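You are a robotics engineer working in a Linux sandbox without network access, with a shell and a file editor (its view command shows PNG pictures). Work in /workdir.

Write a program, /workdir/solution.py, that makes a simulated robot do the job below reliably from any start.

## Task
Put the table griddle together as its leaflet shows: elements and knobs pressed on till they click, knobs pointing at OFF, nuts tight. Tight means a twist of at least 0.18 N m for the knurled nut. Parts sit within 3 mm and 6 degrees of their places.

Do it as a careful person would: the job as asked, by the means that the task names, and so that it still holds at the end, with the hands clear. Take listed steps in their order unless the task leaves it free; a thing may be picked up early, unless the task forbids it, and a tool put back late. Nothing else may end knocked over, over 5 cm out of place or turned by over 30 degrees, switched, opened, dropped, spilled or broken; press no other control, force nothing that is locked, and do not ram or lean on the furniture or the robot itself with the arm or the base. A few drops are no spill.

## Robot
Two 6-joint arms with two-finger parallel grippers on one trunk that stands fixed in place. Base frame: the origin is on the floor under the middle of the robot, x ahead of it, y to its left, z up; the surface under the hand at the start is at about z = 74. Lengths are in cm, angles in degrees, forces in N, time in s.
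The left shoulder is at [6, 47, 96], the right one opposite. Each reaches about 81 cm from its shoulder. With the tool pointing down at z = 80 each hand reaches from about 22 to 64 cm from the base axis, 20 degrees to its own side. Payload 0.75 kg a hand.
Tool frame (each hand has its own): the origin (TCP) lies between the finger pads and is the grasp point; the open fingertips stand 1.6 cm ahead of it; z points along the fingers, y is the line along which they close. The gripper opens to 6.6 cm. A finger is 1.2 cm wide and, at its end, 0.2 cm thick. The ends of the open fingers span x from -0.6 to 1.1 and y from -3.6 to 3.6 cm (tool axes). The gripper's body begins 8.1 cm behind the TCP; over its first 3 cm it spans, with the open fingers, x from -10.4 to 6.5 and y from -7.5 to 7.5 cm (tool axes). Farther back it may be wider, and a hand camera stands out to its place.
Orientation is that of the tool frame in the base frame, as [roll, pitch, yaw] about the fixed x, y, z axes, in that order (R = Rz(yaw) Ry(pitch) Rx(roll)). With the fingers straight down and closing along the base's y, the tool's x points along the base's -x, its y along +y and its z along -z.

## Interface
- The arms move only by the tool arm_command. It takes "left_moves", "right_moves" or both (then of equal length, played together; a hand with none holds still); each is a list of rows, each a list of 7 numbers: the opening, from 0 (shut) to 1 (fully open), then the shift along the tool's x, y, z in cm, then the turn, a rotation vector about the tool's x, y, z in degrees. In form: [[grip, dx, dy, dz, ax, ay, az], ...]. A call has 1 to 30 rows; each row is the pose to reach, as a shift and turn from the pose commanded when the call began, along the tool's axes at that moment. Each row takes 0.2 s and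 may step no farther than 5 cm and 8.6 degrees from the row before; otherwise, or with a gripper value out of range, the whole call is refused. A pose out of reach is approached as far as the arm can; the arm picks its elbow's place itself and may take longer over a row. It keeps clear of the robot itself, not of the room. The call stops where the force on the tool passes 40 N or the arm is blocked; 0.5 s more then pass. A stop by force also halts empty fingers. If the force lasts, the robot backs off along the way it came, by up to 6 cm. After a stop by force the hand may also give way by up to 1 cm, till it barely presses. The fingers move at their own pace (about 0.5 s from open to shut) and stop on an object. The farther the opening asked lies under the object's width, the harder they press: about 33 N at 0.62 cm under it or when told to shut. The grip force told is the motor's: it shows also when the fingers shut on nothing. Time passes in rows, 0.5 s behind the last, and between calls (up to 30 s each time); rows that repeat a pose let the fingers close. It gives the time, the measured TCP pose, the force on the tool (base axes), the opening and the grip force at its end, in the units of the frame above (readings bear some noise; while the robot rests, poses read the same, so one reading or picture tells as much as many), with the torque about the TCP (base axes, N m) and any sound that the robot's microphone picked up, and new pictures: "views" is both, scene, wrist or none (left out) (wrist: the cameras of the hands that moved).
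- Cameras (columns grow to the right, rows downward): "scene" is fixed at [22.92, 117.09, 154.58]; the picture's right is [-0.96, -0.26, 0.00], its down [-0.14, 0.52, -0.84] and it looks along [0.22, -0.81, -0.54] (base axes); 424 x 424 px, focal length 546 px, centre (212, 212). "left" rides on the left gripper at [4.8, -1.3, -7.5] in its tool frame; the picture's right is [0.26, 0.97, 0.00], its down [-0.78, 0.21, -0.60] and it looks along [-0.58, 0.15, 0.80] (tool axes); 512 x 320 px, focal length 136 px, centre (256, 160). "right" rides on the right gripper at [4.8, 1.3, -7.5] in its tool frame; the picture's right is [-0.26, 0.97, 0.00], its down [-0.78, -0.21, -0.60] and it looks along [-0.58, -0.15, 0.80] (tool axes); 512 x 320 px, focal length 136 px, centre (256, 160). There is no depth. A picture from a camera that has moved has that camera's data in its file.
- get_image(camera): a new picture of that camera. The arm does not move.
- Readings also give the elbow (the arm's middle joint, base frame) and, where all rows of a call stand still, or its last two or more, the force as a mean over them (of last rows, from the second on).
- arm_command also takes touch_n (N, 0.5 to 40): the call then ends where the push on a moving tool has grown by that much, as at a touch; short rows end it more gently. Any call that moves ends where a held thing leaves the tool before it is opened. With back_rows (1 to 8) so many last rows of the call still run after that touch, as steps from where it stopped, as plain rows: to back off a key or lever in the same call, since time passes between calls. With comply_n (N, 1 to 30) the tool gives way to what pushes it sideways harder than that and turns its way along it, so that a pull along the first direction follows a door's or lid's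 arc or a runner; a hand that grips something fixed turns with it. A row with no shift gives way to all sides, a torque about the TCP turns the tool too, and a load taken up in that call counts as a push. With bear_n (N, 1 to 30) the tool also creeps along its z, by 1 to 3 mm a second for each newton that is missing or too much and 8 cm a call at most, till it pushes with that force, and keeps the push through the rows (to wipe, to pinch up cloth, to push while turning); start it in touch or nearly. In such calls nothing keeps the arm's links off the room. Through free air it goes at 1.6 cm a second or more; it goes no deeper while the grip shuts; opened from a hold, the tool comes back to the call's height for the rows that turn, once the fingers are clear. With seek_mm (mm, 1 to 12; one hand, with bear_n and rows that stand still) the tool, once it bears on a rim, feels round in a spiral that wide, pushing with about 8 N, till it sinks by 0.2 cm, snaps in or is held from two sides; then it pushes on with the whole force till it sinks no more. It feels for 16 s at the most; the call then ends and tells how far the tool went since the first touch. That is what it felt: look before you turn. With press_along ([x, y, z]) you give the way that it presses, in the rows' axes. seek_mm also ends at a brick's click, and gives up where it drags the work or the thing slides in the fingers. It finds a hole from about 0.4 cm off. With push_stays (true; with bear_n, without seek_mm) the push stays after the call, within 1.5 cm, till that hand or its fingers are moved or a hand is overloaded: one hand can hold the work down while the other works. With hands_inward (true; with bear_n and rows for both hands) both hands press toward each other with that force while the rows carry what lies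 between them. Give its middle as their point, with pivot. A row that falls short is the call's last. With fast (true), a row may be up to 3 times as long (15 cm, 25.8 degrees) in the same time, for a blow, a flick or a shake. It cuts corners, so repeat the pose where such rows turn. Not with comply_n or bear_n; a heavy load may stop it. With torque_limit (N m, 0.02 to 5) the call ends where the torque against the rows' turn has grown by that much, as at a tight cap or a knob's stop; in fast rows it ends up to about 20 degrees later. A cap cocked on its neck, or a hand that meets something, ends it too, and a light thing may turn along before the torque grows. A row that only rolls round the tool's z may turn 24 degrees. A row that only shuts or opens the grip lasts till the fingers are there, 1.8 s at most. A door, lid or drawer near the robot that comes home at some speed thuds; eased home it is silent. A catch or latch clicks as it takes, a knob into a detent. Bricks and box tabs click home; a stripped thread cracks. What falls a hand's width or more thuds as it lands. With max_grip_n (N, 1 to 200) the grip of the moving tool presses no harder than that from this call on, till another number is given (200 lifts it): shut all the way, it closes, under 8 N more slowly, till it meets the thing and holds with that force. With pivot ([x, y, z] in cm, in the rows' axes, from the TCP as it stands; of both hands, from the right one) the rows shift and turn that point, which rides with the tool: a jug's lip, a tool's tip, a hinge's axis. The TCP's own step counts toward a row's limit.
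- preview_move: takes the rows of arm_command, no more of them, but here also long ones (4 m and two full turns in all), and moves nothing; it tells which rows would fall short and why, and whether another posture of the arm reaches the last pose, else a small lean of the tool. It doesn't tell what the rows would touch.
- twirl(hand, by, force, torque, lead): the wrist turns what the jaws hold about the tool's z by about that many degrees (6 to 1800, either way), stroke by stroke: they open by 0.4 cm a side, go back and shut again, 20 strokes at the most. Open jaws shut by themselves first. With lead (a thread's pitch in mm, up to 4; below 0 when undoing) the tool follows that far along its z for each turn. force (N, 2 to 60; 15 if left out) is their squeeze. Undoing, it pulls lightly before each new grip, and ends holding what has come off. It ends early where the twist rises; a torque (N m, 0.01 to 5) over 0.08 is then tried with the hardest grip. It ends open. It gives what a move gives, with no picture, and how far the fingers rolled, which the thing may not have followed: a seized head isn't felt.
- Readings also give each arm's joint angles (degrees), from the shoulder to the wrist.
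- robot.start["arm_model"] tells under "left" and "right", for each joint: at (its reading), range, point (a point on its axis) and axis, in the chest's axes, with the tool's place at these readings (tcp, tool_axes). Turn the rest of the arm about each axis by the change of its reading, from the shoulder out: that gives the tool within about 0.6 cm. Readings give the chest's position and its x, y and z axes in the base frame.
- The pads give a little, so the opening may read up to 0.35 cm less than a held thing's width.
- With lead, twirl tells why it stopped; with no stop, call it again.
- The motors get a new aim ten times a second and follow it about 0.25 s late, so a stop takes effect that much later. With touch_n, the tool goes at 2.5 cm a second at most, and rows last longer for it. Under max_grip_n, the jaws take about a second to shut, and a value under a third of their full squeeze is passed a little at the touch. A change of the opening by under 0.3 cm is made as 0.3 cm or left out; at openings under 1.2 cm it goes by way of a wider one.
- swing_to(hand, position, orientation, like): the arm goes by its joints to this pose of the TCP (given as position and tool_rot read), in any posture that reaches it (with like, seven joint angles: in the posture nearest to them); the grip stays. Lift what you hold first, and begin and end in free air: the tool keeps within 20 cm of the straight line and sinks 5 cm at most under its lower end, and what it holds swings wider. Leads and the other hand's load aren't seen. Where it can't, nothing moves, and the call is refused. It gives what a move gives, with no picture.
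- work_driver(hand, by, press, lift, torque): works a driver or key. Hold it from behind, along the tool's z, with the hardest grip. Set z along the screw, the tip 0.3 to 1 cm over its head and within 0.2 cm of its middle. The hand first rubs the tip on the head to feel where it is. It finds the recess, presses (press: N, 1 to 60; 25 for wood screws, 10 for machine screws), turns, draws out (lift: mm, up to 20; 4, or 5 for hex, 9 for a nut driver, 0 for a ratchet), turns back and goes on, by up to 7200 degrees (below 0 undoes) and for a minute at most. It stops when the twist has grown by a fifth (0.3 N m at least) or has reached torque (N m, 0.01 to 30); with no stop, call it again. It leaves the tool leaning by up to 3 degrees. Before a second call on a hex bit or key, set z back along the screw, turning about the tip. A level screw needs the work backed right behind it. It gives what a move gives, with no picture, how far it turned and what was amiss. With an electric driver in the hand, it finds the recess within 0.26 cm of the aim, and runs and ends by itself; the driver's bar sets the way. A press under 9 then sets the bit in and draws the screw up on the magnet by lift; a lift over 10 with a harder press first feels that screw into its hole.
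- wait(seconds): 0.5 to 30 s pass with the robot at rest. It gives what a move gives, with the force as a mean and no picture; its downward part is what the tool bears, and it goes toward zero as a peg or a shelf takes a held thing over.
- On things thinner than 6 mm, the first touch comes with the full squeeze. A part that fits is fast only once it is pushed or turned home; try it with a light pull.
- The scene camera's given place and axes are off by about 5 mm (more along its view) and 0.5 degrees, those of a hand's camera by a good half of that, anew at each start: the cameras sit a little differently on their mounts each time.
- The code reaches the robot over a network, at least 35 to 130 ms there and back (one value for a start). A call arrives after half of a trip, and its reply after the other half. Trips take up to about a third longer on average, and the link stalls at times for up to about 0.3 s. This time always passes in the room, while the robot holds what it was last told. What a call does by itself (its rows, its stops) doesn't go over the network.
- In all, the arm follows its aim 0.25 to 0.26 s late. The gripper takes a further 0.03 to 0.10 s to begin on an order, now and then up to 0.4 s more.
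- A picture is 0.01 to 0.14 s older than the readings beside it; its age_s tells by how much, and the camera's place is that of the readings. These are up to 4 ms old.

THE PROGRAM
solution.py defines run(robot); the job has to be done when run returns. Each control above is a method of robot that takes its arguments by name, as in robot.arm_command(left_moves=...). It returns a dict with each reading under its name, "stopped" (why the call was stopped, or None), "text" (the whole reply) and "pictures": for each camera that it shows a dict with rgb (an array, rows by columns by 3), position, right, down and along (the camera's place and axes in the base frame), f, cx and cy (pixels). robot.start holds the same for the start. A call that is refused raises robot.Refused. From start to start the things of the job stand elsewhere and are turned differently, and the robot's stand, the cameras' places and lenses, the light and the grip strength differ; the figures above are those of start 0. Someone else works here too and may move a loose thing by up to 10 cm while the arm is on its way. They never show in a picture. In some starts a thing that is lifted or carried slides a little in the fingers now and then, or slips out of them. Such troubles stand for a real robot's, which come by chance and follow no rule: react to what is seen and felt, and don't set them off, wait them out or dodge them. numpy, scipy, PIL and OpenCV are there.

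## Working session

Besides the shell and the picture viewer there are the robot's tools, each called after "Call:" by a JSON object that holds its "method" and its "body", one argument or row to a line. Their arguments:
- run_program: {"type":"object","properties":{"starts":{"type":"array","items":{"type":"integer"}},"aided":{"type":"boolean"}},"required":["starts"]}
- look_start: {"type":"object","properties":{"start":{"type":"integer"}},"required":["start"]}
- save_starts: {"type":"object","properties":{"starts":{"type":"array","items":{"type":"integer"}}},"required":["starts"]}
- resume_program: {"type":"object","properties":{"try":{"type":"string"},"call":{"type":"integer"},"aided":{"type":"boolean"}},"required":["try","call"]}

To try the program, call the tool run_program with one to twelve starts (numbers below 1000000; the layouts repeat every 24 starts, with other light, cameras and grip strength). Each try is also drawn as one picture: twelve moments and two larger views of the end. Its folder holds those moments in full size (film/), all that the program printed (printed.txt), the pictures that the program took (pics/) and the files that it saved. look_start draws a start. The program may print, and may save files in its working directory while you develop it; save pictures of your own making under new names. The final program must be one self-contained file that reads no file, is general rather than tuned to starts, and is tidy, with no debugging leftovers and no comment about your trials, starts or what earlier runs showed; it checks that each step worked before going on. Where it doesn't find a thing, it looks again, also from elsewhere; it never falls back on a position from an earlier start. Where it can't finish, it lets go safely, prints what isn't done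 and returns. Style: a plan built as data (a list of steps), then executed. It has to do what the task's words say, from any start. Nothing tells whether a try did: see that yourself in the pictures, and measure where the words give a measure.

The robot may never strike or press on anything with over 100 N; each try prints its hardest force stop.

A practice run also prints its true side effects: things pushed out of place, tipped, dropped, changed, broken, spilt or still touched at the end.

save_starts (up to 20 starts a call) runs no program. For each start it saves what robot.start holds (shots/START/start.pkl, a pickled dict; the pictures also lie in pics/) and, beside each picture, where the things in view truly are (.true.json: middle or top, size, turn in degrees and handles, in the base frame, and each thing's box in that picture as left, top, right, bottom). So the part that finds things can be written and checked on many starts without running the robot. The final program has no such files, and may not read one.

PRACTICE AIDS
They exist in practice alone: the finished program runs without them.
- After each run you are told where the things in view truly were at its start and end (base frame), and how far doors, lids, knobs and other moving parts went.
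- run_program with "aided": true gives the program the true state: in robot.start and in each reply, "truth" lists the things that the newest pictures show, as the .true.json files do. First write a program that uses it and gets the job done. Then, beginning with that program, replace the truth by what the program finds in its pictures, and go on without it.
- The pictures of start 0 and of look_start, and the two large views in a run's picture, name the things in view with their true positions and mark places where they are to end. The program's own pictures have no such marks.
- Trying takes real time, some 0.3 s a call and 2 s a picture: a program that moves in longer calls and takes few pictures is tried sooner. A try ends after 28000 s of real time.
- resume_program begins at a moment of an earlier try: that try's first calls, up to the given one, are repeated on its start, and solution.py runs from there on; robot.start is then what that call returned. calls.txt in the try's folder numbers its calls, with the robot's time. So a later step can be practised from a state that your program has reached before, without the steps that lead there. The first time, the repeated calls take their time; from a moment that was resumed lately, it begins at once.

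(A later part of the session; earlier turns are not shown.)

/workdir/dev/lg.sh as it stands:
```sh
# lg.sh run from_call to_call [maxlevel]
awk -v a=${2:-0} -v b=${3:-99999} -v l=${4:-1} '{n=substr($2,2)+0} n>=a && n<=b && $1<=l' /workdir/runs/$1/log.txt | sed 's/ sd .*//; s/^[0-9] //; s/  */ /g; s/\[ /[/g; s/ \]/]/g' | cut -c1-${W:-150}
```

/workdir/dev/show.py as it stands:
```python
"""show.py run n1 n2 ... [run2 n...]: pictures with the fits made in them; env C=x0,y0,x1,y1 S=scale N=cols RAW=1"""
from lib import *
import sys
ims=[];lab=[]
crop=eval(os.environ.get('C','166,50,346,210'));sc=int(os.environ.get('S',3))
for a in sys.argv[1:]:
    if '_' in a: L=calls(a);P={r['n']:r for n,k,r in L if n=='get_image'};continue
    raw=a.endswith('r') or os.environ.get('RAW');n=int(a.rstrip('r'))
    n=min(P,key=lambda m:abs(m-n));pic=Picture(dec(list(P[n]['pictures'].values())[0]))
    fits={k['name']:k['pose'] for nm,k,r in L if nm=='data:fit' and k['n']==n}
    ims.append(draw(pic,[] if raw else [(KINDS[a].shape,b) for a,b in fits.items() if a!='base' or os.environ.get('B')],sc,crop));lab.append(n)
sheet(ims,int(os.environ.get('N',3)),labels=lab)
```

```bash
cd /workdir/dev; W=170 sh lg.sh 038_start80 425 453 2 | grep -v "candid"; python - <<'E'
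import re
for l in open('../runs/038_start76/log.txt'):
    n=int(l.split()[1][1:])
    if n>845 and l[0] in '01' and ('guard' in l or 'slot' in l or 'weave' in l or 'slid' in l or 'base moved' in l or 'TROUBLE' in l or 'step' in l or 'pick' in l): print(re.sub(' +',' ',l[2:].strip())[:130])
E
```

```text
[425 718s] measure flat plate q 0.71 share 0.66 surprise 0.76 [-0.01 -0.03 -0.02 -0.11 -0.21 0.34]
[425 718s] measure base q 0.79 share 0.13 surprise 0.28 [-0. 0.01 0.03 0.05 -0.03 -0.02]
[427 720s] measure flat plate q 0.73 share 0.67 surprise 0.41 [-0.01 -0.01 -0.04 -0.18 -0.18 0.24]
[427 720s] measure base q 0.79 share 0.09 surprise 0.35 [0.01 0.01 -0.01 0.11 -0.08 -0.09]
[428 724s] peck 0 offset [0. 0.] at [-0.08 -0.16 0.5 -0.54 0.22 0.16] sunk 0.1 of 0.42
[429 728s] peck 1 offset [-0.05 0.05] at [-0.13 -0.11 0.52 -0.45 0.05 0.06] sunk 0.08 of 0.4
[430 731s] peck 2 offset [0.01 -0.1] at [-0. -0.03 -0.06 -0.05 0.05 -0.14] sunk 0.66 of 0.38
[433 736s] snug [-0.11 -0.09 -0.1 -0.14 0.39 0.16] [4.7 2.9 0.3]
[435 740s] sink 3 [0.01 -0.14 -0.12 -0.34 0.47 0.41] drop 0 [-0.5 2.3 6.5]
[440 746s] measure base q 0.79 share 0.28 surprise 0.11 [-0.03 -0.02 0.01 -0.03 0.07 0.1]
[440 746s] CHECK flat plate seated 0.67 astray 0.76 share 0.14 [0.01 -0.41 0.06] [2.43 1.48 2.11] False
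[442 748s] measure base q 0.78 share 0.28 surprise 0.09 [0.01 -0.03 0.01 -0.05 -0. -0.]
[442 748s] CHECK flat plate seated 0.65 astray 0.75 share 0.18 [0.01 -0.4 0.04] [2.99 0.9 1.09] False
[444 752s] measure base q 0.76 share 0.29 surprise 0.25 [0.08 -0.06 0.03 -0.08 0.03 -0.05]
[444 752s] CHECK flat plate seated 0.65 astray 0.74 share 0.37 [0.03 -0.39 0.17] [2.53 0.83 0.74] False
[446 758s] measure base q 0.83 share 0.25 surprise 0.39 [-0.05 0.16 0.03 0.03 0.09 -0.06]
[446 758s] CHECK flat plate seated 0.69 astray 0.69 share 0.24 [-0.14 -0.33 0.26] [2.26 0.82 0.98] False
[446 758s] TROUBLE the flat plate does not sit right
[849 1563s] weave 0 [-1.01 0.02 1.11] [-1.9 -1.4 4.7]
[850 1566s] slid 0 [0.39 0.08 0.75] [-9.1 -4. 1.2]
[851 1569s] slot 0 [ 0.07 0.1 -0.16] [1.5 0.8 8.1]
[853 1573s] slot end [ 0.09 0.06 -0.17] [-0.7 -0.7 12.7]
[858 1578s] CHECK short guard seated 0.67 astray 0.73 share 0.69 [0.14 0.01 0.53] [-0.29 3.37 -0.08] True
[858 1578s] == step 18 cpu 117.68
[858 1578s] pick long guard right [ 54.18 -35.78 74.6 ] lean 0.0 skew None opening 1.57 [14.94 39.4 80.69 -3.8 58.42 28.37]
[870 1605s] weave 0 [-0.95 -0.11 1.19] [-0.5 1.2 2.6]
[871 1609s] slid 0 [1.03 0.06 0.87] [ 7. 7.7 -0.6]
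[872 1612s] slot 0 [ 0.1 -0.12 0.46] [-9.4 -8.7 8.4]
[874 1621s] weave 1 [-1.25 -0.1 0.82] [-0.6 0.7 2.5]
[875 1625s] slid 1 [1.09 0.02 0.84] [-6.1 -7.8 -1.7]
[876 1628s] slot 1 [0.54 0.08 0.41] [6.1 8.9 4. ]
[878 1633s] slot end [0.53 0.12 0.39] [-2.6 -2.7 7.1]
[883 1638s] CHECK long guard seated 0.4 astray 0.51 share 0.5 [ 0.2 -0.04 -0.07] [-1.58 5.91 0.8 ] True
[883 1638s] == step 19 cpu 119.21
[883 1638s] pick grease cup right [ 51.98 -18.85 74. ] lean 0.0 skew None opening 6.5 [33.18 50.93 65.58 -3.8 62. 74.37]
[904 1677s] == step 20 cpu 120.64
[904 1677s] pick knob left [27.73 21.94 74. ] lean 12.0 skew None opening 2.2 [-46.91 26.91 115.62 -2.4 49.7 -23.05]
[927 1718s] == step 21 cpu 122.4
[927 1718s] pick knob left [32.54 25.6 74. ] lean 0.0 skew None opening 2.2 [-40.32 22.87 122.51 4.44 35.79 22.29]
[948 1756s] == step 22 cpu 123.81
[948 1756s] pick knob left [62.64 32.76 74. ] lean 12.0 skew None opening 2.2 [-16.75 52.71 63.23 9.52 54.02 -25.1 ]
[969 1791s] == step 23 cpu 125.37
[1002 1851s] TROUBLE the arm stopped (stopped in row 4 (right hand): the force on the tool passed its limit at 40 N (the readings 
[1008 1862s] base moved [40.6 -4.06 74.03] -90.0
[1053 1938s] base moved [54.45 1.17 74.04] -79.49
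[1053 1938s] == step 24 cpu 127.63
[1053 1938s] pick pin block left [54.18 48.3 74. ] lean 0.0 skew None opening 4.06 [ 0.28 41.77 85.33 4.44 54.06 -0.8 ]
```

```bash
cd /workdir/dev; B=1 C=106,0,406,240 S=2 N=2 python show.py 038_start80 440 442 444 446
```

```text
(no output)
```

View /workdir/v/a.png

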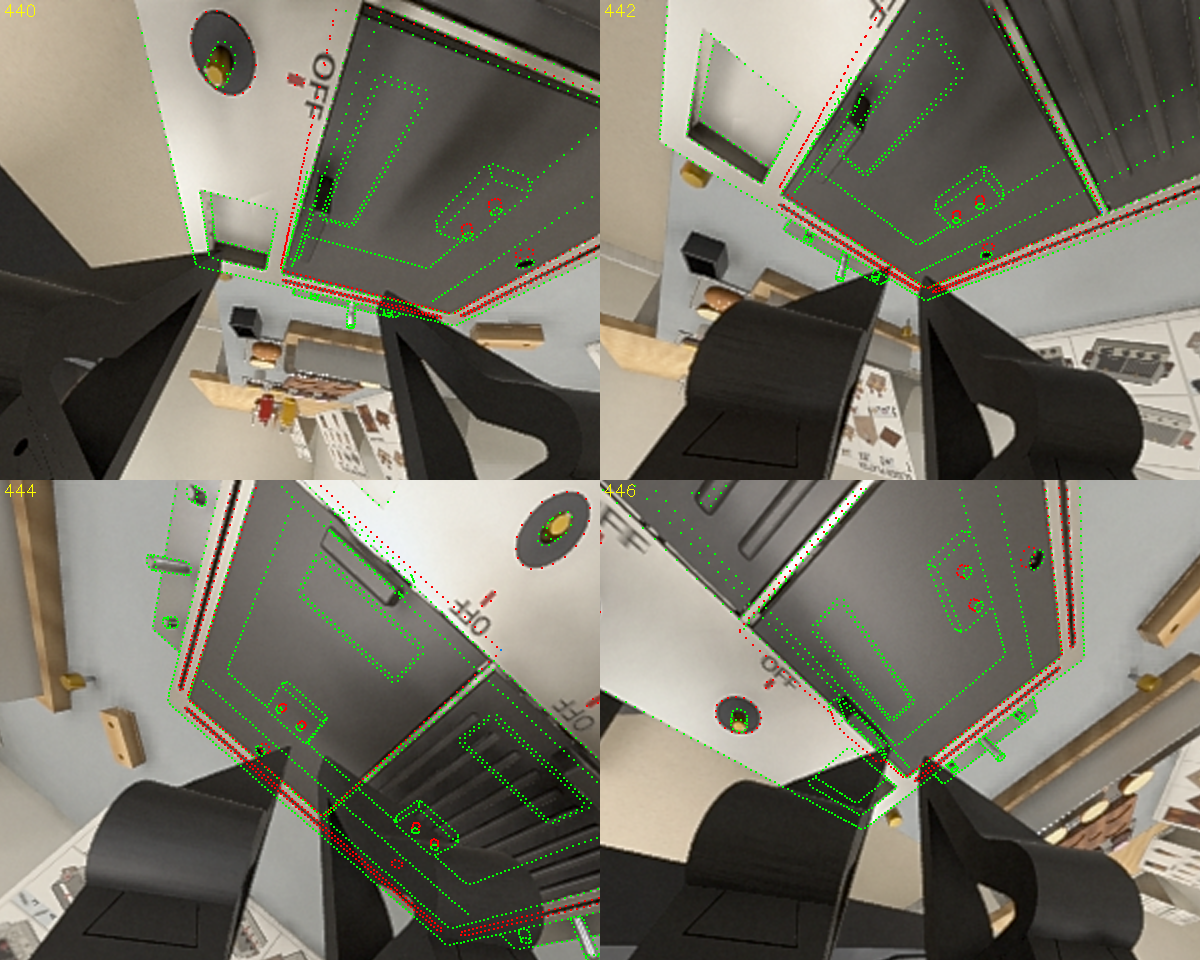

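```bash
cd /workdir/runs; grep -h "CHECK.*plate" 02[5-9]_*/log.txt 03[0-58]_*/log.txt | wc -l; grep "CHECK.*plate.*False" 02[0-9]_*/log.txt 03*/log.txt | sed 's/  */ /g; s/.log.txt:0//; s/CHECK//' | cut -c1-140; echo; grep "CHECK long guard\|slot end" 02[5-9]_*/log.txt 03[0-58]_*/log.txt | sed 's/  */ /g; s/.log.txt:[01] .[0-9]* [0-9]*s.//; s/CHECK long guard//; s/\[ /[/g' | awk '/slot end/{p=$0; sub(/.*slot end/,"",p); sub(/\].*/,"]",p); next} {print $0, p}' | sed 's/seated //; s/astray //; s/share //; s/_start/ /' | cut -c1-120
```

```text
169
025_start40 [325 541s]  ribbed plate seated 0.65 astray 0.72 share 0.29 [-0.17 -0.31 0.24] [0.86 0.19 0.23] False
025_start40 [346 573s]  flat plate seated 0.67 astray 0.71 share 0.17 [-0.13 -0.42 0.22] [0.84 0.89 1.47] False
026_start44 [333 583s]  flat plate seated 0.56 astray 0.64 share 0.32 [-0.19 -0.48 0.43] [2.42 2.33 2.99] False
026_start44 [335 585s]  flat plate seated 0.67 astray 0.8 share 0.2 [-0.16 -0.38 0.52] [0.53 2.39 0.07] False
026_start44 [337 589s]  flat plate seated 0.63 astray 0.71 share 0.34 [-0.13 -0.08 0.51] [-0.7 1.51 -0.53] False
026_start44 [339 595s]  flat plate seated 0.75 astray 0.79 share 0.24 [-0.16 -0.04 0.38] [-0.79 1.07 -0.12] False
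026_start44 [362 630s]  flat plate seated 0.73 astray 0.77 share 0.25 [ 0.06 -0.34 0.13] [ 1.94 -0.34 -0.35] False
026_start46 [337 600s]  flat plate seated 0.73 astray 0.79 share 0.21 [-0.24 -0.34 0.26] [0.44 0.04 0.16] False
026_start47 [338 608s]  ribbed plate seated 0.64 astray 0.7 share 0.45 [-0.35 -0.43 0.39] [ 0.69 -1.29 -1.06] False
026_start47 [340 611s]  ribbed plate seated 0.68 astray 0.7 share 0.49 [0.02 0.2 0.39] [ 2.6 0.69 -0.59] False
026_start47 [360 649s]  flat plate seated 0.55 astray 0.8 share 0.41 [-0.08 -0.25 0.18] [0.75 0.16 0.28] False
027_start46 [315 551s]  ribbed plate seated 0.66 astray 0.72 share 0.29 [-0.07 -0.29 0.2 ] [1.19 0.34 0.19] False
027_start46 [336 585s]  flat plate seated 0.71 astray 0.79 share 0.27 [-0.27 -0.24 0.22] [ 0.08 -0.57 -0.76] False
028_start44 [339 601s]  flat plate seated 0.69 astray 0.77 share 0.16 [-0.04 -0.43 0.12] [1.75 0.93 1.72] False
028_start44 [341 604s]  flat plate seated 0.55 astray 0.7 share 0.3 [ 0.09 -0.29 0.01] [2.61 1.09 0.98] False
028_start45 [348 612s]  flat plate seated 0.68 astray 0.8 share 0.24 [-0.3 -0.39 0.3 ] [ 0.59 -0.36 -0.27] False
028_start46 [320 575s]  ribbed plate seated 0.66 astray 0.74 share 0.45 [-0.12 -0.32 0.21] [ 1.37 -0.16 -0.21] False
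028_start46 [341 610s]  flat plate seated 0.69 astray 0.73 share 0.2 [ 0.03 -0.29 0.03] [2.06 1.08 1.18] False
028_start47 [332 583s]  ribbed plate seated 0.67 astray 0.71 share 0.41 [-0.21 -0.38 0.29] [ 1.08 -0.59 -0.77] False
028_start47 [352 616s]  flat plate seated 0.59 astray 0.66 share 0.32 [ 0.05 -0.27 -0.06] [2.8 1.9 2. ] False
029_start50 [425 754s]  flat plate seated 0.53 astray 0.72 share 0.14 [-0.03 -0.27 0.03] [1.97 1.01 0.97] False
030_start48 [457 799s]  ribbed plate seated 0.68 astray 0.7 share 0.3 [-0.22 -0.33 0.24] [ 0.75 -0.07 -0.1 ] False
030_start52 [414 713s]  ribbed plate seated 0.64 astray 0.73 share 0.3 [-0.15 -0.34 0.28] [0.98 0.02 0.11] False
030_start52 [437 752s]  flat plate seated 0.55 astray 0.78 share 0.16 [-0.09 -0.36 0.16] [1.27 0.16 0.39] False
031_start53 [442 740s]  ribbed plate seated 0.59 astray 0.63 share 0.46 [-0.09 -0.04 0.27] [-1.73 -1.29 -0.64] False
031_start53 [444 743s]  ribbed plate seated 0.74 astray 0.66 share 0.47 [-0.05 0.12 0.18] [-2.42 -0.58 0.17] False
031_start53 [465 780s]  flat plate seated 0.62 astray 0.75 share 0.13 [-0.18 -0.38 0.22] [0.69 0.14 0.14] False
031_start53 [467 783s]  flat plate seated 0.58 astray 0.76 share 0.14 [-0.31 -0.11 0.2 ] [-0.35 -1.44 0.16] False
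031_start53 [469 786s]  flat plate seated 0.76 astray 0.76 share 0.31 [-0.24 -0.06 0.3 ] [-1.28 -1.58 -0.4 ] False
031_start53 [471 792s]  flat plate seated 0.76 astray 0.68 share 0.25 [-0.28 0.02 0.24] [-1.07 -1.23 -0.43] False
031_start53 [497 835s]  flat plate seated 0.57 astray 0.65 share 0.43 [ 0.12 -0.22 0.4 ] [5.87 0.94 1.01] False
031_start53 [499 838s]  flat plate seated 0.69 astray 0.8 share 0.41 [-0.04 0.39 0.44] [ 3.01 -0.29 0.24] False
031_start53 [501 841s]  flat plate seated 0.71 astray 0.8 share 0.46 [0.03 0.38 0.34] [ 2.56 -0.9 -0.03] False
031_start53 [503 847s]  flat plate seated 0.77 astray 0.76 share 0.44 [0. 0.35 0.27] [ 2.42 -0.5 -0.22] False
031_start54 [360 610s]  ribbed plate seated 0.58 astray 0.6 share 0.3 [-0.07 -0.18 -0.5 ] [5.98 0.89 0.38] False
031_start54 [380 644s]  flat plate seated 0.52 astray 0.63 share 0.23 [ 0.12 -0.35 0.18] [5.45 0.55 1.5 ] False
031_start54 [382 647s]  flat plate seated 0.49 astray 0.69 share 0.36 [0.12 0.11 0.17] [3.15 0.41 1.37] False
031_start54 [384 650s]  flat plate seated 0.57 astray 0.71 share 0.4 [0.03 0.13 0.33] [2.6 0.94 0.66] False
031_start54 [386 656s]  flat plate seated 0.64 astray 0.77 share 0.41 [-0.08 0.08 0.35] [2.53 0.35 0.48] False
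031_start54 [414 708s]  flat plate seated 0.73 astray 0.78 share 0.24 [ 0.07 -0.34 0.15] [ 1.59 -0.41 -0.25] False
031_start55 [421 712s]  ribbed plate seated 0.68 astray 0.75 share 0.35 [-0.1 -0.39 0.2 ] [1.81 0.02 0.07] False
031_start55 [445 757s]  flat plate seated 0.7 astray 0.67 share 0.21 [ 0.03 -0.46 0.07] [2.35 1.48 2.06] False
031_start56 [382 647s]  ribbed plate seated 0.7 astray 0.73 share 0.29 [-0.12 0.08 0.33] [ 1.62 0.55 -0.02] False
031_start56 [403 686s]  flat plate seated 0.67 astray 0.73 share 0.25 [ 0.02 -0.1 0.29] [-1.84 0.57 0.03] False
031_start56 [405 689s]  flat plate seated 0.72 astray 0.82 share 0.19 [-0.1 -0.37 0.15] [2.35 0.48 0.39] False
031_start56 [407 692s]  flat plate seated 0.73 astray 0.77 share 0.37 [-0.01 -0.38 0.27] [1.99 0.61 0.68] False
031_start56 [409 698s]  flat plate seated 0.69 astray 0.69 share 0.26 [-0.15 -0.34 0.34] [1.86 0.9 1.01] False
031_start56 [435 744s]  flat plate seated 0.58 astray 0.67 share 0.24 [ 0.1 -0.19 0.33] [4.57 0.83 0.61] False
032_start57 [370 635s]  ribbed plate seated 0.62 astray 0.7 share 0.42 [-0.15 -0.39 0.27] [ 1.13 -0.07 -0.28] False
032_start57 [397 685s]  flat plate seated 0.57 astray 0.78 share 0.15 [-0.27 -0.42 0.3 ] [ 0.6 -0.19 -0.11] False
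032_start58 [494 826s]  ribbed plate seated 0.7 astray 0.81 share 0.3 [-0.03 -0.36 0.22] [ 1.43 0.36 -0.17] False
032_start58 [527 889s]  flat plate seated 0.63 astray 0.73 share 0.48 [-0.08 0. 0.74] [ 0.56 0.01 -0.17] False
032_start61 [356 630s]  flat plate seated 0.57 astray 0.56 share 0.31 [ 0.16 -0.36 -0.09] [3.43 1.98 2.72] False
033_start62 [550 1007s]  flat plate seated 0.77 astray 0.8 share 0.51 [0.06 0.01 0.58] [ 1.38 -0.3 -0.14] False
033_start63 [354 587s]  ribbed plate seated 0.62 astray 0.7 share 0.3 [-0.19 -0.35 0.22] [1.15 0.01 0.12] False
033_start63 [356 589s]  ribbed plate seated 0.71 astray 0.66 share 0.52 [-0.17 -0.02 0.37] [-2.41 -0.77 -0.26] False
033_start63 [382 638s]  flat plate seated 0.62 astray 0.69 share 0.29 [-0.04 -0.43 0.23] [0.69 1.07 1.86] False
033_start63 [384 641s]  flat plate seated 0.61 astray 0.68 share 0.28 [ 0.11 -0.36 0.05] [2.43 1.28 1.55] False
033_start63 [386 644s]  flat plate seated 0.77 astray 0.74 share 0.37 [ 0.02 -0.37 0.21] [1.71 1.03 0.91] False
033_start64 [414 685s]  ribbed plate seated 0.61 astray 0.68 share 0.4 [-0.16 -0.3 0.17] [ 1.18 -0.24 -0.21] False
033_start64 [439 726s]  flat plate seated 0.55 astray 0.46 share 0.38 [ 0.13 -0.32 0.09] [ 2.99 -1.61 1.92] False
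034_start75 [535 915s]  flat plate seated 0.69 astray 0.77 share 0.38 [ 0.09 -0.01 0.35] [-1.84 0.03 0.15] False
034_start75 [537 917s]  flat plate seated 0.7 astray 0.77 share 0.43 [0.01 0.08 0.03] [-1.35 -3.71 0.64] False
034_start82 [496 849s]  flat plate seated 0.55 astray 0.68 share 0.27 [ 0.04 -0.36 0.1 ] [2.08 0.7 1.18] False
034_start89 [484 814s]  flat plate seated 0.51 astray 0.81 share 0.36 [-0.09 -0.31 0.16] [1.17 0.31 0.32] False
035_start67 [482 816s]  flat plate seated 0.54 astray 0.68 share 0.34 [ 0.03 -0.34 0.12] [1.47 1.09 1.43] False
035_start68 [354 610s]  ribbed plate seated 0.68 astray 0.64 share 0.4 [-0.09 0.06 0.09] [-1.04 -3.52 -0.45] False
035_start68 [377 649s]  flat plate seated 0.67 astray 0.72 share 0.22 [ 0.15 -0.35 -0.11] [3.13 0.98 1.51] False
035_start70 [403 680s]  ribbed plate seated 0.63 astray 0.74 share 0.29 [-0.11 -0.38 0.22] [ 1.54 -0. -0.2 ] False
035_start70 [444 768s]  flat plate seated 0.61 astray 0.8 share 0.18 [-0.25 -0.4 0.28] [0.71 0.25 0.43] False
035_start71 [399 685s]  flat plate seated 0.61 astray 0.75 share 0.38 [-0.01 -0.36 0.14] [1.72 0.43 0.42] False
035_start71 [401 687s]  flat plate seated 0.71 astray 0.73 share 0.49 [ 0.19 -0.06 -0.08] [1.81 0.85 0.94] False
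036_start9 [743 1597s]  flat plate seated 0.64 astray 0.48 share 0.19 [-0.62 -0.22 -0.22] [ 4.87 -6.06 -0.3 ] False
037_start9 [677 1131s]  flat plate seated 0.64 astray 0.77 share 0.18 [-0.12 -0.47 0.24] [0.55 0.93 1.59] False
037_start9 [679 1134s]  flat plate seated 0.62 astray 0.68 share 0.24 [-0.04 -0.52 0.23] [1.61 1.17 1.13] False
037_start9 [681 1138s]  flat plate seated 0.67 astray 0.69 share 0.28 [-0.01 -0.5 0.29] [1.67 0.91 1.04] False
037_start9 [683 1144s]  flat plate seated 0.73 astray 0.69 share 0.38 [-0.15 -0.35 0.29] [1.15 0.66 0.69] False
038_start74 [391 650s]  ribbed plate seated 0.62 astray 0.74 share 0.29 [-0.25 -0.38 0.34] [ 0.71 -0.19 -0.11] False
038_start74 [419 703s]  flat plate seated 0.7 astray 0.78 share 0.34 [-0.34 -0.38 0.3 ] [ 0.25 -0.05 0.06] False
038_start77 [384 650s]  flat plate seated 0.58 astray 0.77 share 0.29 [-0.1 -0.36 0.18] [0.86 0.33 0.26] False
038_start78 [358 614s]  ribbed plate seated 0.68 astray 0.76 share 0.45 [-0.11 -0.34 0.19] [ 1.33 0.12 -0.04] False
038_start79 [488 872s]  ribbed plate seated 0.73 astray 0.71 share 0.39 [-0.21 -0.34 0.27] [ 0.75 -0.24 -0.44] False
038_start79 [513 920s]  flat plate seated 0.6 astray 0.76 share 0.13 [-0.29 -0.39 0.26] [ 0.81 -0.36 -0.3 ] False
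038_start80 [413 696s]  ribbed plate seated 0.65 astray 0.71 share 0.25 [-0.14 -0.34 0.19] [ 1.44 -0.12 0.08] False
038_start80 [415 699s]  ribbed plate seated 0.71 astray 0.7 share 0.41 [-0.26 -0.03 0.35] [-2.44 -2.92 -0.02] False
038_start80 [440 746s]  flat plate seated 0.67 astray 0.76 share 0.14 [ 0.01 -0.41 0.06] [2.43 1.48 2.11] False
038_start80 [442 748s]  flat plate seated 0.65 astray 0.75 share 0.18 [ 0.01 -0.4 0.04] [2.99 0.9 1.09] False
038_start80 [444 752s]  flat plate seated 0.65 astray 0.74 share 0.37 [ 0.03 -0.39 0.17] [2.53 0.83 0.74] False
038_start80 [446 758s]  flat plate seated 0.69 astray 0.69 share 0.24 [-0.14 -0.33 0.26] [2.26 0.82 0.98] False
038_start81 [350 607s]  ribbed plate seated 0.71 astray 0.75 share 0.51 [-0.12 -0.38 0.23] [ 1.52 -0.13 -0.29] False
038_start81 [384 676s]  flat plate seated 0.71 astray 0.78 share 0.18 [-0.26 -0.4 0.17] [ 1.26 -0.9 -0.23] False
038_start83 [435 762s]  ribbed plate seated 0.68 astray 0.72 share 0.29 [-0.27 -0.41 0.3 ] [ 0.87 -0.25 -0.37] False

028 44  0.53 0.53 0.53 [-0.02 0.04 -0.06] [-0.67 -0.18 0.03] True  [0.37 0.07 0.1 ]
028 45  0.48 0.5 0.49 [-0.02 0.45 1.04] [-5.63 -0.89 -0.28] False  [-0.46 0.14 -0.16]
028 46  0.62 0.57 0.49 [0.04 0.47 1.05] [-5.53 0.41 -0.41] False  [-0.28 0.21 0.06]
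029 50  0.51 0.47 0.5 [0.05 0.82 0.68] [-2.81 -0.08 0.48] False  [-0.37 0.17 0. ]
029 51  0.68 0.68 0.51 [-0.05 0.06 0.26] [-1.57 -1.01 0.25] True  [-0.5 0.07 0.14]
030 48  0.38 0.47 0.5 [0.02 0.88 0.51] [-1.05 0.09 0.6 ] False  [-0.39 0.23 0.07]
030 49  0.61 0.64 0.52 [-0.02 -0.25 0.51] [-3.18 0.18 -0.12] False  [-0.07 0.1 0.74]
030 49  0.6 0.7 0.68 [0.02 -0.69 0.62] [-4.28 -2.32 0.12] False  [-0.07 0.1 0.74]
030 49  0.63 0.63 0.2 [-0.01 -0.34 0.72] [-5.84 -2.57 0.32] False  [-0.07 0.1 0.74]
030 49  0.69 0.66 0.21 [0.08 -0.31 0.35] [-6. -1.65 0.25] False  [-0.07 0.1 0.74]
030 59  0.49 0.53 0.52 [0.04 0.88 0.71] [-1.66 0.54 0.45] False  [-0.35 0.14 0.02]
031 53  0.58 0.59 0.52 [0.03 0.03 -0.14] [-0.12 0.8 -0.14] True  [-0.15 0.08 -0.03]
031 54  0.77 0.81 0.68 [0.04 0.03 0.56] [-1.84 0.61 0.12] True  [-0.06 -0.05 -0.02]
031 55  0.5 0.48 0.5 [-0.1 0.02 0. ] [-0.24 -1.86 0.06] True  [0.12 0.05 -0.09]
031 56  0.47 0.47 0.5 [-0.04 -0.02 -0.24] [-0.14 0.46 0.08] True  [-0.13 0.15 -0.05]
032 57  0.38 0.9 0.58 [-0.05 -0.23 0.24] [5.3 -2.31 0.31] True  [0.43 0.03 0.09]
032 58  0.42 0.44 0.5 [-0.07 0.05 0.14] [1.61 -5.41 -0.13] True  [-0.41 0.15 0.45]
032 60  0.49 0.51 0.5 [0.11 0.48 0.77] [-6.05 1.62 -0.81] False  [-0.57 0.22 0.03]
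033 62  0.65 0.74 0.53 [0.19 -0.11 0.62] [-5.45 4.03 -0.36] True  [-0.21 0.04 0.1 ]
033 63  0.58 0.57 0.52 [0.08 0.06 0.13] [-1.14 1.38 -0.23] True  [-0.14 0.04 0.04]
033 64  0.51 0.53 0.52 [0.04 0.1 -0.21] [0.04 1.07 -0.49] True  [-0.12 0.11 0.04]
033 65  0.53 0.51 0.51 [0.01 0.1 0.13] [1.93 -4.86 -0.35] True  [-0.45 0.07 -0.07]
034 75  0.55 0.62 0.53 [0.24 -0.17 0.63] [-2.31 5.33 -0.6 ] True  [0.35 0.07 0.52]
034 82  0.36 0.47 0.5 [0. 1. 0.84] [-2.12 -0.15 0.6 ] False  [-0.28 0.26 -0.11]
034 82  0.79 0.57 0.22 [0.07 1.29 1.34] [-3.54 1.12 0.14] False  [-0.28 0.26 -0.11]
034 86  0.69 0.72 0.54 [-0.01 -0.06 0.24] [1.75 -1.5 -0.04] True  [0.21 0.07 0.68]
034 89  0.55 0.56 0.5 [-0.05 -0.11 0.04] [1.5 -0.14 -0.1 ] True  [-0.33 0.18 0.04]
035 66  0.48 0.43 0.51 [-0.07 0.09 0.05] [2.75 -5.76 -0.25] True  [-0.43 0.14 -0.07]
035 68  0.51 0.53 0.52 [0.01 0.02 -0.23] [-0.42 0.72 -0.2 ] True  [-0.12 0.18 0.14]
035 70  0.53 0.52 0.51 [0.11 0.71 1. ] [-1.93 2.1 -0.13] False  [-0.24 0.13 0.04]
035 71  0.51 0.46 0.5 [0.09 0.82 0.37] [-0.71 1.5 0.78] True  [-0.12 0.06 -0.06]
035 72  0.44 0.55 0.5 [-0.01 0.78 0.83] [-1.66 -0.44 0.37] True  [-0.5 0.22 0.05]
035 73  0.68 0.69 0.51 [-0.17 0.03 0.26] [-1.02 -3.13 0.03] True  [-0.37 0.12 0.18]
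038 74  0.82 0.89 0.59 [0.01 -0.14 0.3 ] [5.72 0.12 -0.15] True  [0.47 0.04 0.02]
038 76  0.4 0.51 0.5 [0.2 -0.04 -0.07] [-1.58 5.91 0.8 ] True  [0.53 0.12 0.39]
038 77  0.5 0.5 0.5 [0.1 0.05 0.12] [-0.68 2.39 -0.25] True  [-0.43 0.07 0.16]
038 78  0.55 0.52 0.68 [-0.22 -0.12 0.13] [1.87 1.71 -0.15] True  [0.15 0.15 0.22]
038 79  0.42 0.61 0.5 [0.15 0.59 0.69] [-4.95 2.89 -0.55] False  [-0.16 0.17 0. ]
038 79  0.72 0.67 0.25 [0.29 0.72 1.25] [-5.35 4.99 -0.23] False  [-0.16 0.17 0. ]
038 79  0.93 0.66 0.37 [0.32 0.98 1.67] [-4.17 4.53 -0.47] False  [-0.16 0.17 0. ]
038 81  0.83 0.88 0.57 [-0.12 -0.15 0.23] [3.47 -1.98 0.25] True  [0.32 0.01 0.11]
038 83  0.43 0.45 0.51 [0.09 0.08 0.06] [-1.21 2.11 -1.43] True  [-0.43 0.15 0.07]
```

```bash
cd /workdir/dev; RAW=1 C=56,0,456,240 S=2 N=2 python show.py 038_start76 868 883 893 925
```

```text
(no output)
```

View /workdir/v/a.png

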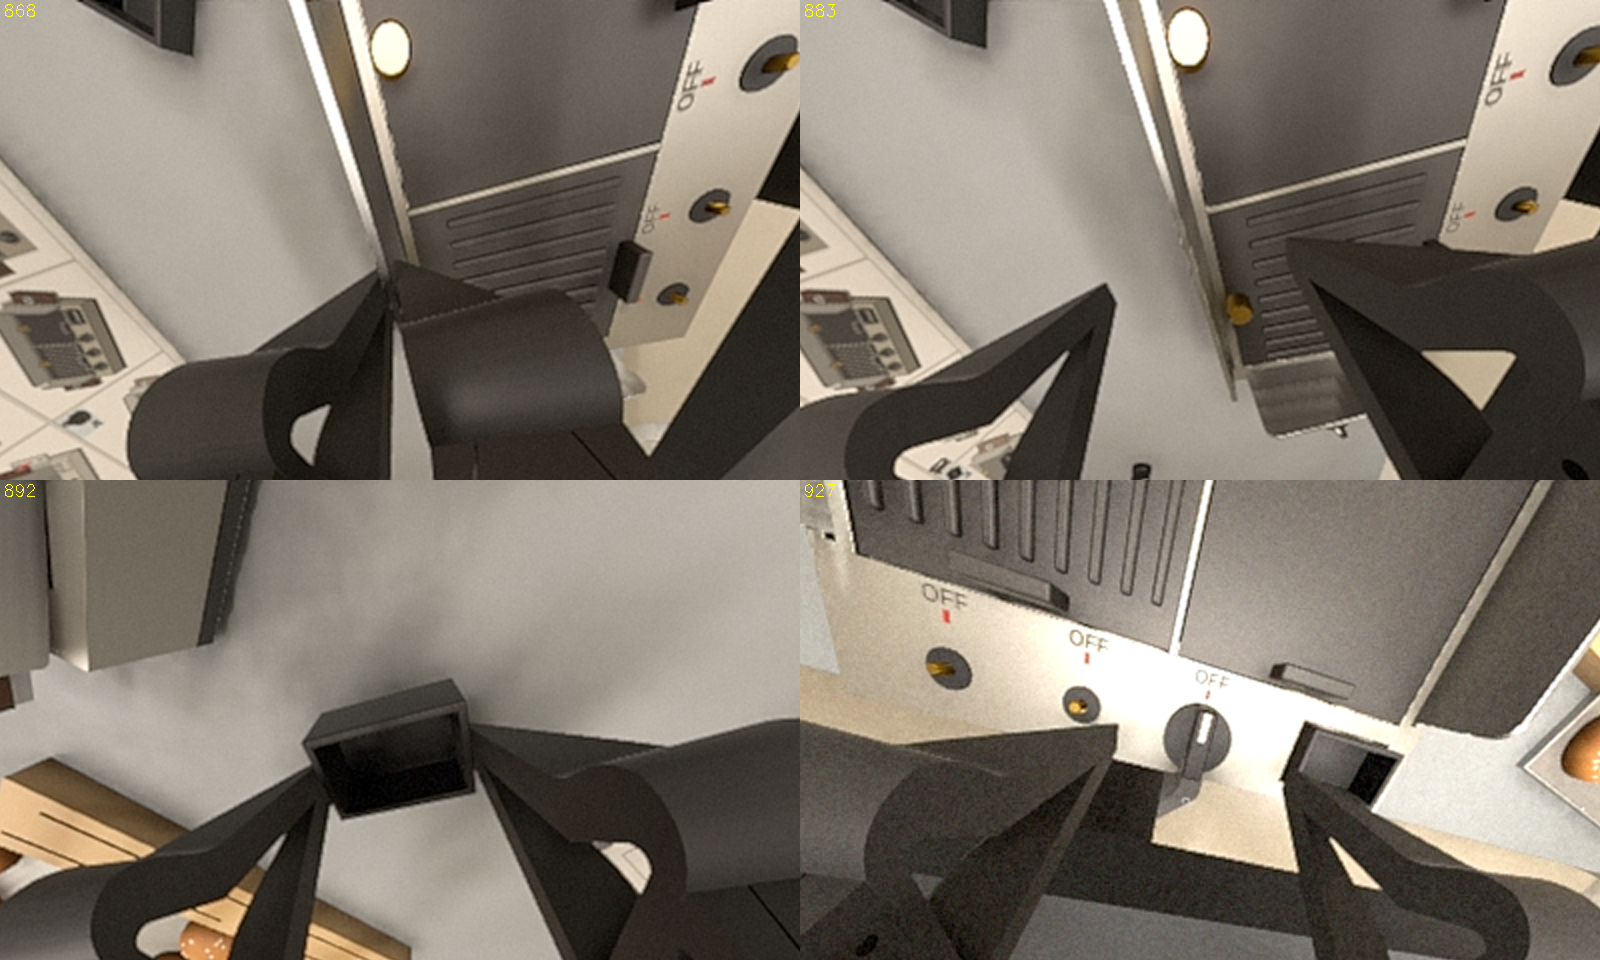

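```bash
cd /workdir/dev; sed -n '/^class Shape/,$p' src/b_shape.py; grep -n -A14 "^def draw" lib.py
```

```text
class Shape:
    """Edge samples and solids. An edge's tone says how its inner (left) side looks."""

    def __init__(self, tone=EITHER, step=0.25):
        self.tone, self.step = tone, step
        self.samples = np.zeros((0, 9))
        self.boxes = np.zeros((0, 2, 3))
        self.cylinders = []

    def add(self, points, tangents, tone, weight, radius=0.0):
        rest = np.tile([radius, tone, weight], (len(points), 1))
        tangents = np.broadcast_to(unit(tangents), points.shape)
        self.samples = np.vstack([self.samples, np.hstack([points, tangents, rest])])

    def line(self, a, b, tone=EITHER, weight=1.0, radius=0.0):
        a, b = np.array(a, float), np.array(b, float)
        count = max(1, int(norm(b - a) / self.step + 0.27))
        along = (np.arange(count)[:, None] + 0.8) / (count + 0.6)
        self.add(a + along * (b - a), b - a, tone, weight, radius)

    def rect(self, x0, x1, y0, y1, z, tone=EITHER, weight=1.0):
        corners = [(x0, y0, z), (x1, y0, z), (x1, y1, z), (x0, y1, z)]
        for k in range(4):
            self.line(corners[k - 1], corners[k], tone, weight)

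    def ring(self, x, y, z, radius, tone=EITHER, weight=1.0):
        count = max(10, int(2 * np.pi * radius / self.step))
        angle = np.arange(count) * 2 * np.pi / count
        cos, sin = np.cos(angle), np.sin(angle)
        points = np.c_[x + radius * cos, y + radius * sin, np.full(count, z)]
        self.add(points, np.c_[-sin, cos, 0 * cos], tone, weight)

    def tube(self, a, b, radius, tone=EITHER, weight=1.0):
        self.line(a, b, tone, weight, radius)
        self.line(b, a, tone, weight, radius)

    def solid(self, x0, x1, y0, y1, z0, z1):
        box = np.sort([[x0, y0, z0], [x1, y1, z1]], axis=0)
        self.boxes = np.concatenate([self.boxes, box[None]])

    def box(self, x0, x1, y0, y1, z0, z1, foot=0.5):
        self.solid(x0, x1, y0, y1, z0, z1)
        self.rect(x0, x1, y0, y1, z1)
        if foot:
            self.rect(x0, x1, y0, y1, z0, weight=foot)
        for x, y in itertools.product((x0, x1), (y0, y1)):
            self.line((x, y, z0), (x, y, z1))

    def cylinder(self, x, y, radius, z0, z1, tone=EITHER, weight=1.0, foot=0.5, chamfer=0.0):
        self.cylinders.append((x, y, radius, z0, z1))
        self.ring(x, y, z1, radius - chamfer, weight=weight)
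        if foot:
            self.ring(x, y, z0, radius, tone, weight * foot)
        self.tube((x, y, z0), (x, y, z1 - chamfer), radius, tone, weight)

    def hulls(self):
        """The corners of each solid."""
        circle = np.exp(np.arange(12) * 1j * np.pi / 6)
        return ([np.array(list(itertools.product(*box.T))) for box in self.boxes]
                + [np.array([(x + radius * c.real, y + radius * c.imag, z)
                             for c in circle for z in heights])
                   for x, y, radius, *heights in self.cylinders])

    def hides(self, eye, points, margin=-0.015, reach=1.0):
        """Whether the solids, grown by a margin, cut the sight lines from eye to points."""
        rays = (points - eye + 1e-7).astype(np.float32)
        hidden = np.zeros(len(points), bool)
        if len(self.boxes):
            low = (self.boxes[:, 0] - margin - eye).astype(np.float32)
            high = (self.boxes[:, 1] + margin - eye).astype(np.float32)
            enter, leave = np.float32(0), np.float32(reach)
            for k in range(3):
                a, b = low[:, k, None] / rays[:, k], high[:, k, None] / rays[:, k]
                enter = np.maximum(enter, np.minimum(a, b))
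                leave = np.minimum(leave, np.maximum(a, b))
            hidden |= (enter < leave).any(axis=0)
        for x, y, radius, z0, z1 in self.cylinders:
            start = eye[:2] - (x, y)
            length = (rays[:, :2] ** 2).sum(axis=1) + 1e-9
            middle = -(rays[:, :2] @ start) / length
            half = middle ** 2 - (start @ start - (radius + margin) ** 2) / length
            half = np.sqrt(np.maximum(half, 0))
            a, b = (z0 - margin - eye[2]) / rays[:, 2], (z1 + margin - eye[2]) / rays[:, 2]
            enter = np.maximum(np.maximum(middle - half, np.minimum(a, b)), 0)
            hidden |= enter < np.minimum(np.minimum(middle + half, np.maximum(a, b)), reach)
        return hidden

    def seen_from(self, eye, shaded=False):
        """Points, tangents, tones and weights of the edges in sight."""
        points, tangents = self.samples[:, :3], self.samples[:, 3:6]
        radii, tones, weights = self.samples[:, 6:].T
        left = unit(np.cross(eye - points, tangents))
        points = points - left * radii[:, None]
        keep = ~self.hides(eye, points)
        points, tangents, left = points[keep], tangents[keep], left[keep]
        tones, weights = np.where(tones == LIT, not shaded, tones)[keep], weights[keep]
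        if self.tone == EITHER:
            return points, tangents, tones, weights
        side = (self.hides(eye, points + 0.07 * left, 0, 9).astype(int)
                - self.hides(eye, points - 0.07 * left, 0, 9))
        crease = (side == 0) & (tones == EITHER)
        tones = np.where(tones == EITHER, side * (EITHER if shaded else self.tone), tones)
        return points, tangents, tones, np.where(crease, 0.5, 1.0) * weights
8:def draw(pic,items,scale=3,crop=None,gamma=.8):
9-    im=cv2.resize((255*np.minimum(pic.rgb/255,1)**gamma).astype(np.uint8),None,fx=scale,fy=scale,interpolation=cv2.INTER_CUBIC)
10-    for it in items:
11-        o=Outline(pic,*it)
12-        for p,t in zip(o.pixels,o.tones):
13-            x,y=(p*scale-.5).astype(int); im[y:y+2,x:x+2]=(0,255,0) if t==0 else (255,0,0) if t<0 else (0,128,255)
14-    if crop is not None: x0,y0,x1,y1=[int(max(0,c)*scale) for c in crop]; im=im[y0:y1,x0:x1]
15-    return im
16-class Replay:
17-    """moves return the readings that went with the next recorded picture"""
18-    def __init__(s,run):
19-        L=calls(run);fix=lambda r:dict(r,pictures={c:dec(p) for c,p in r.get('pictures',{}).items()})
20-        s.start=fix(L[0][2]);s.seq=[];last=s.start;s._n=0;s.fix=fix
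21-        for n,k,r in L[1:]:
22-            if n=='get_image': s.seq.append((last,r))
```

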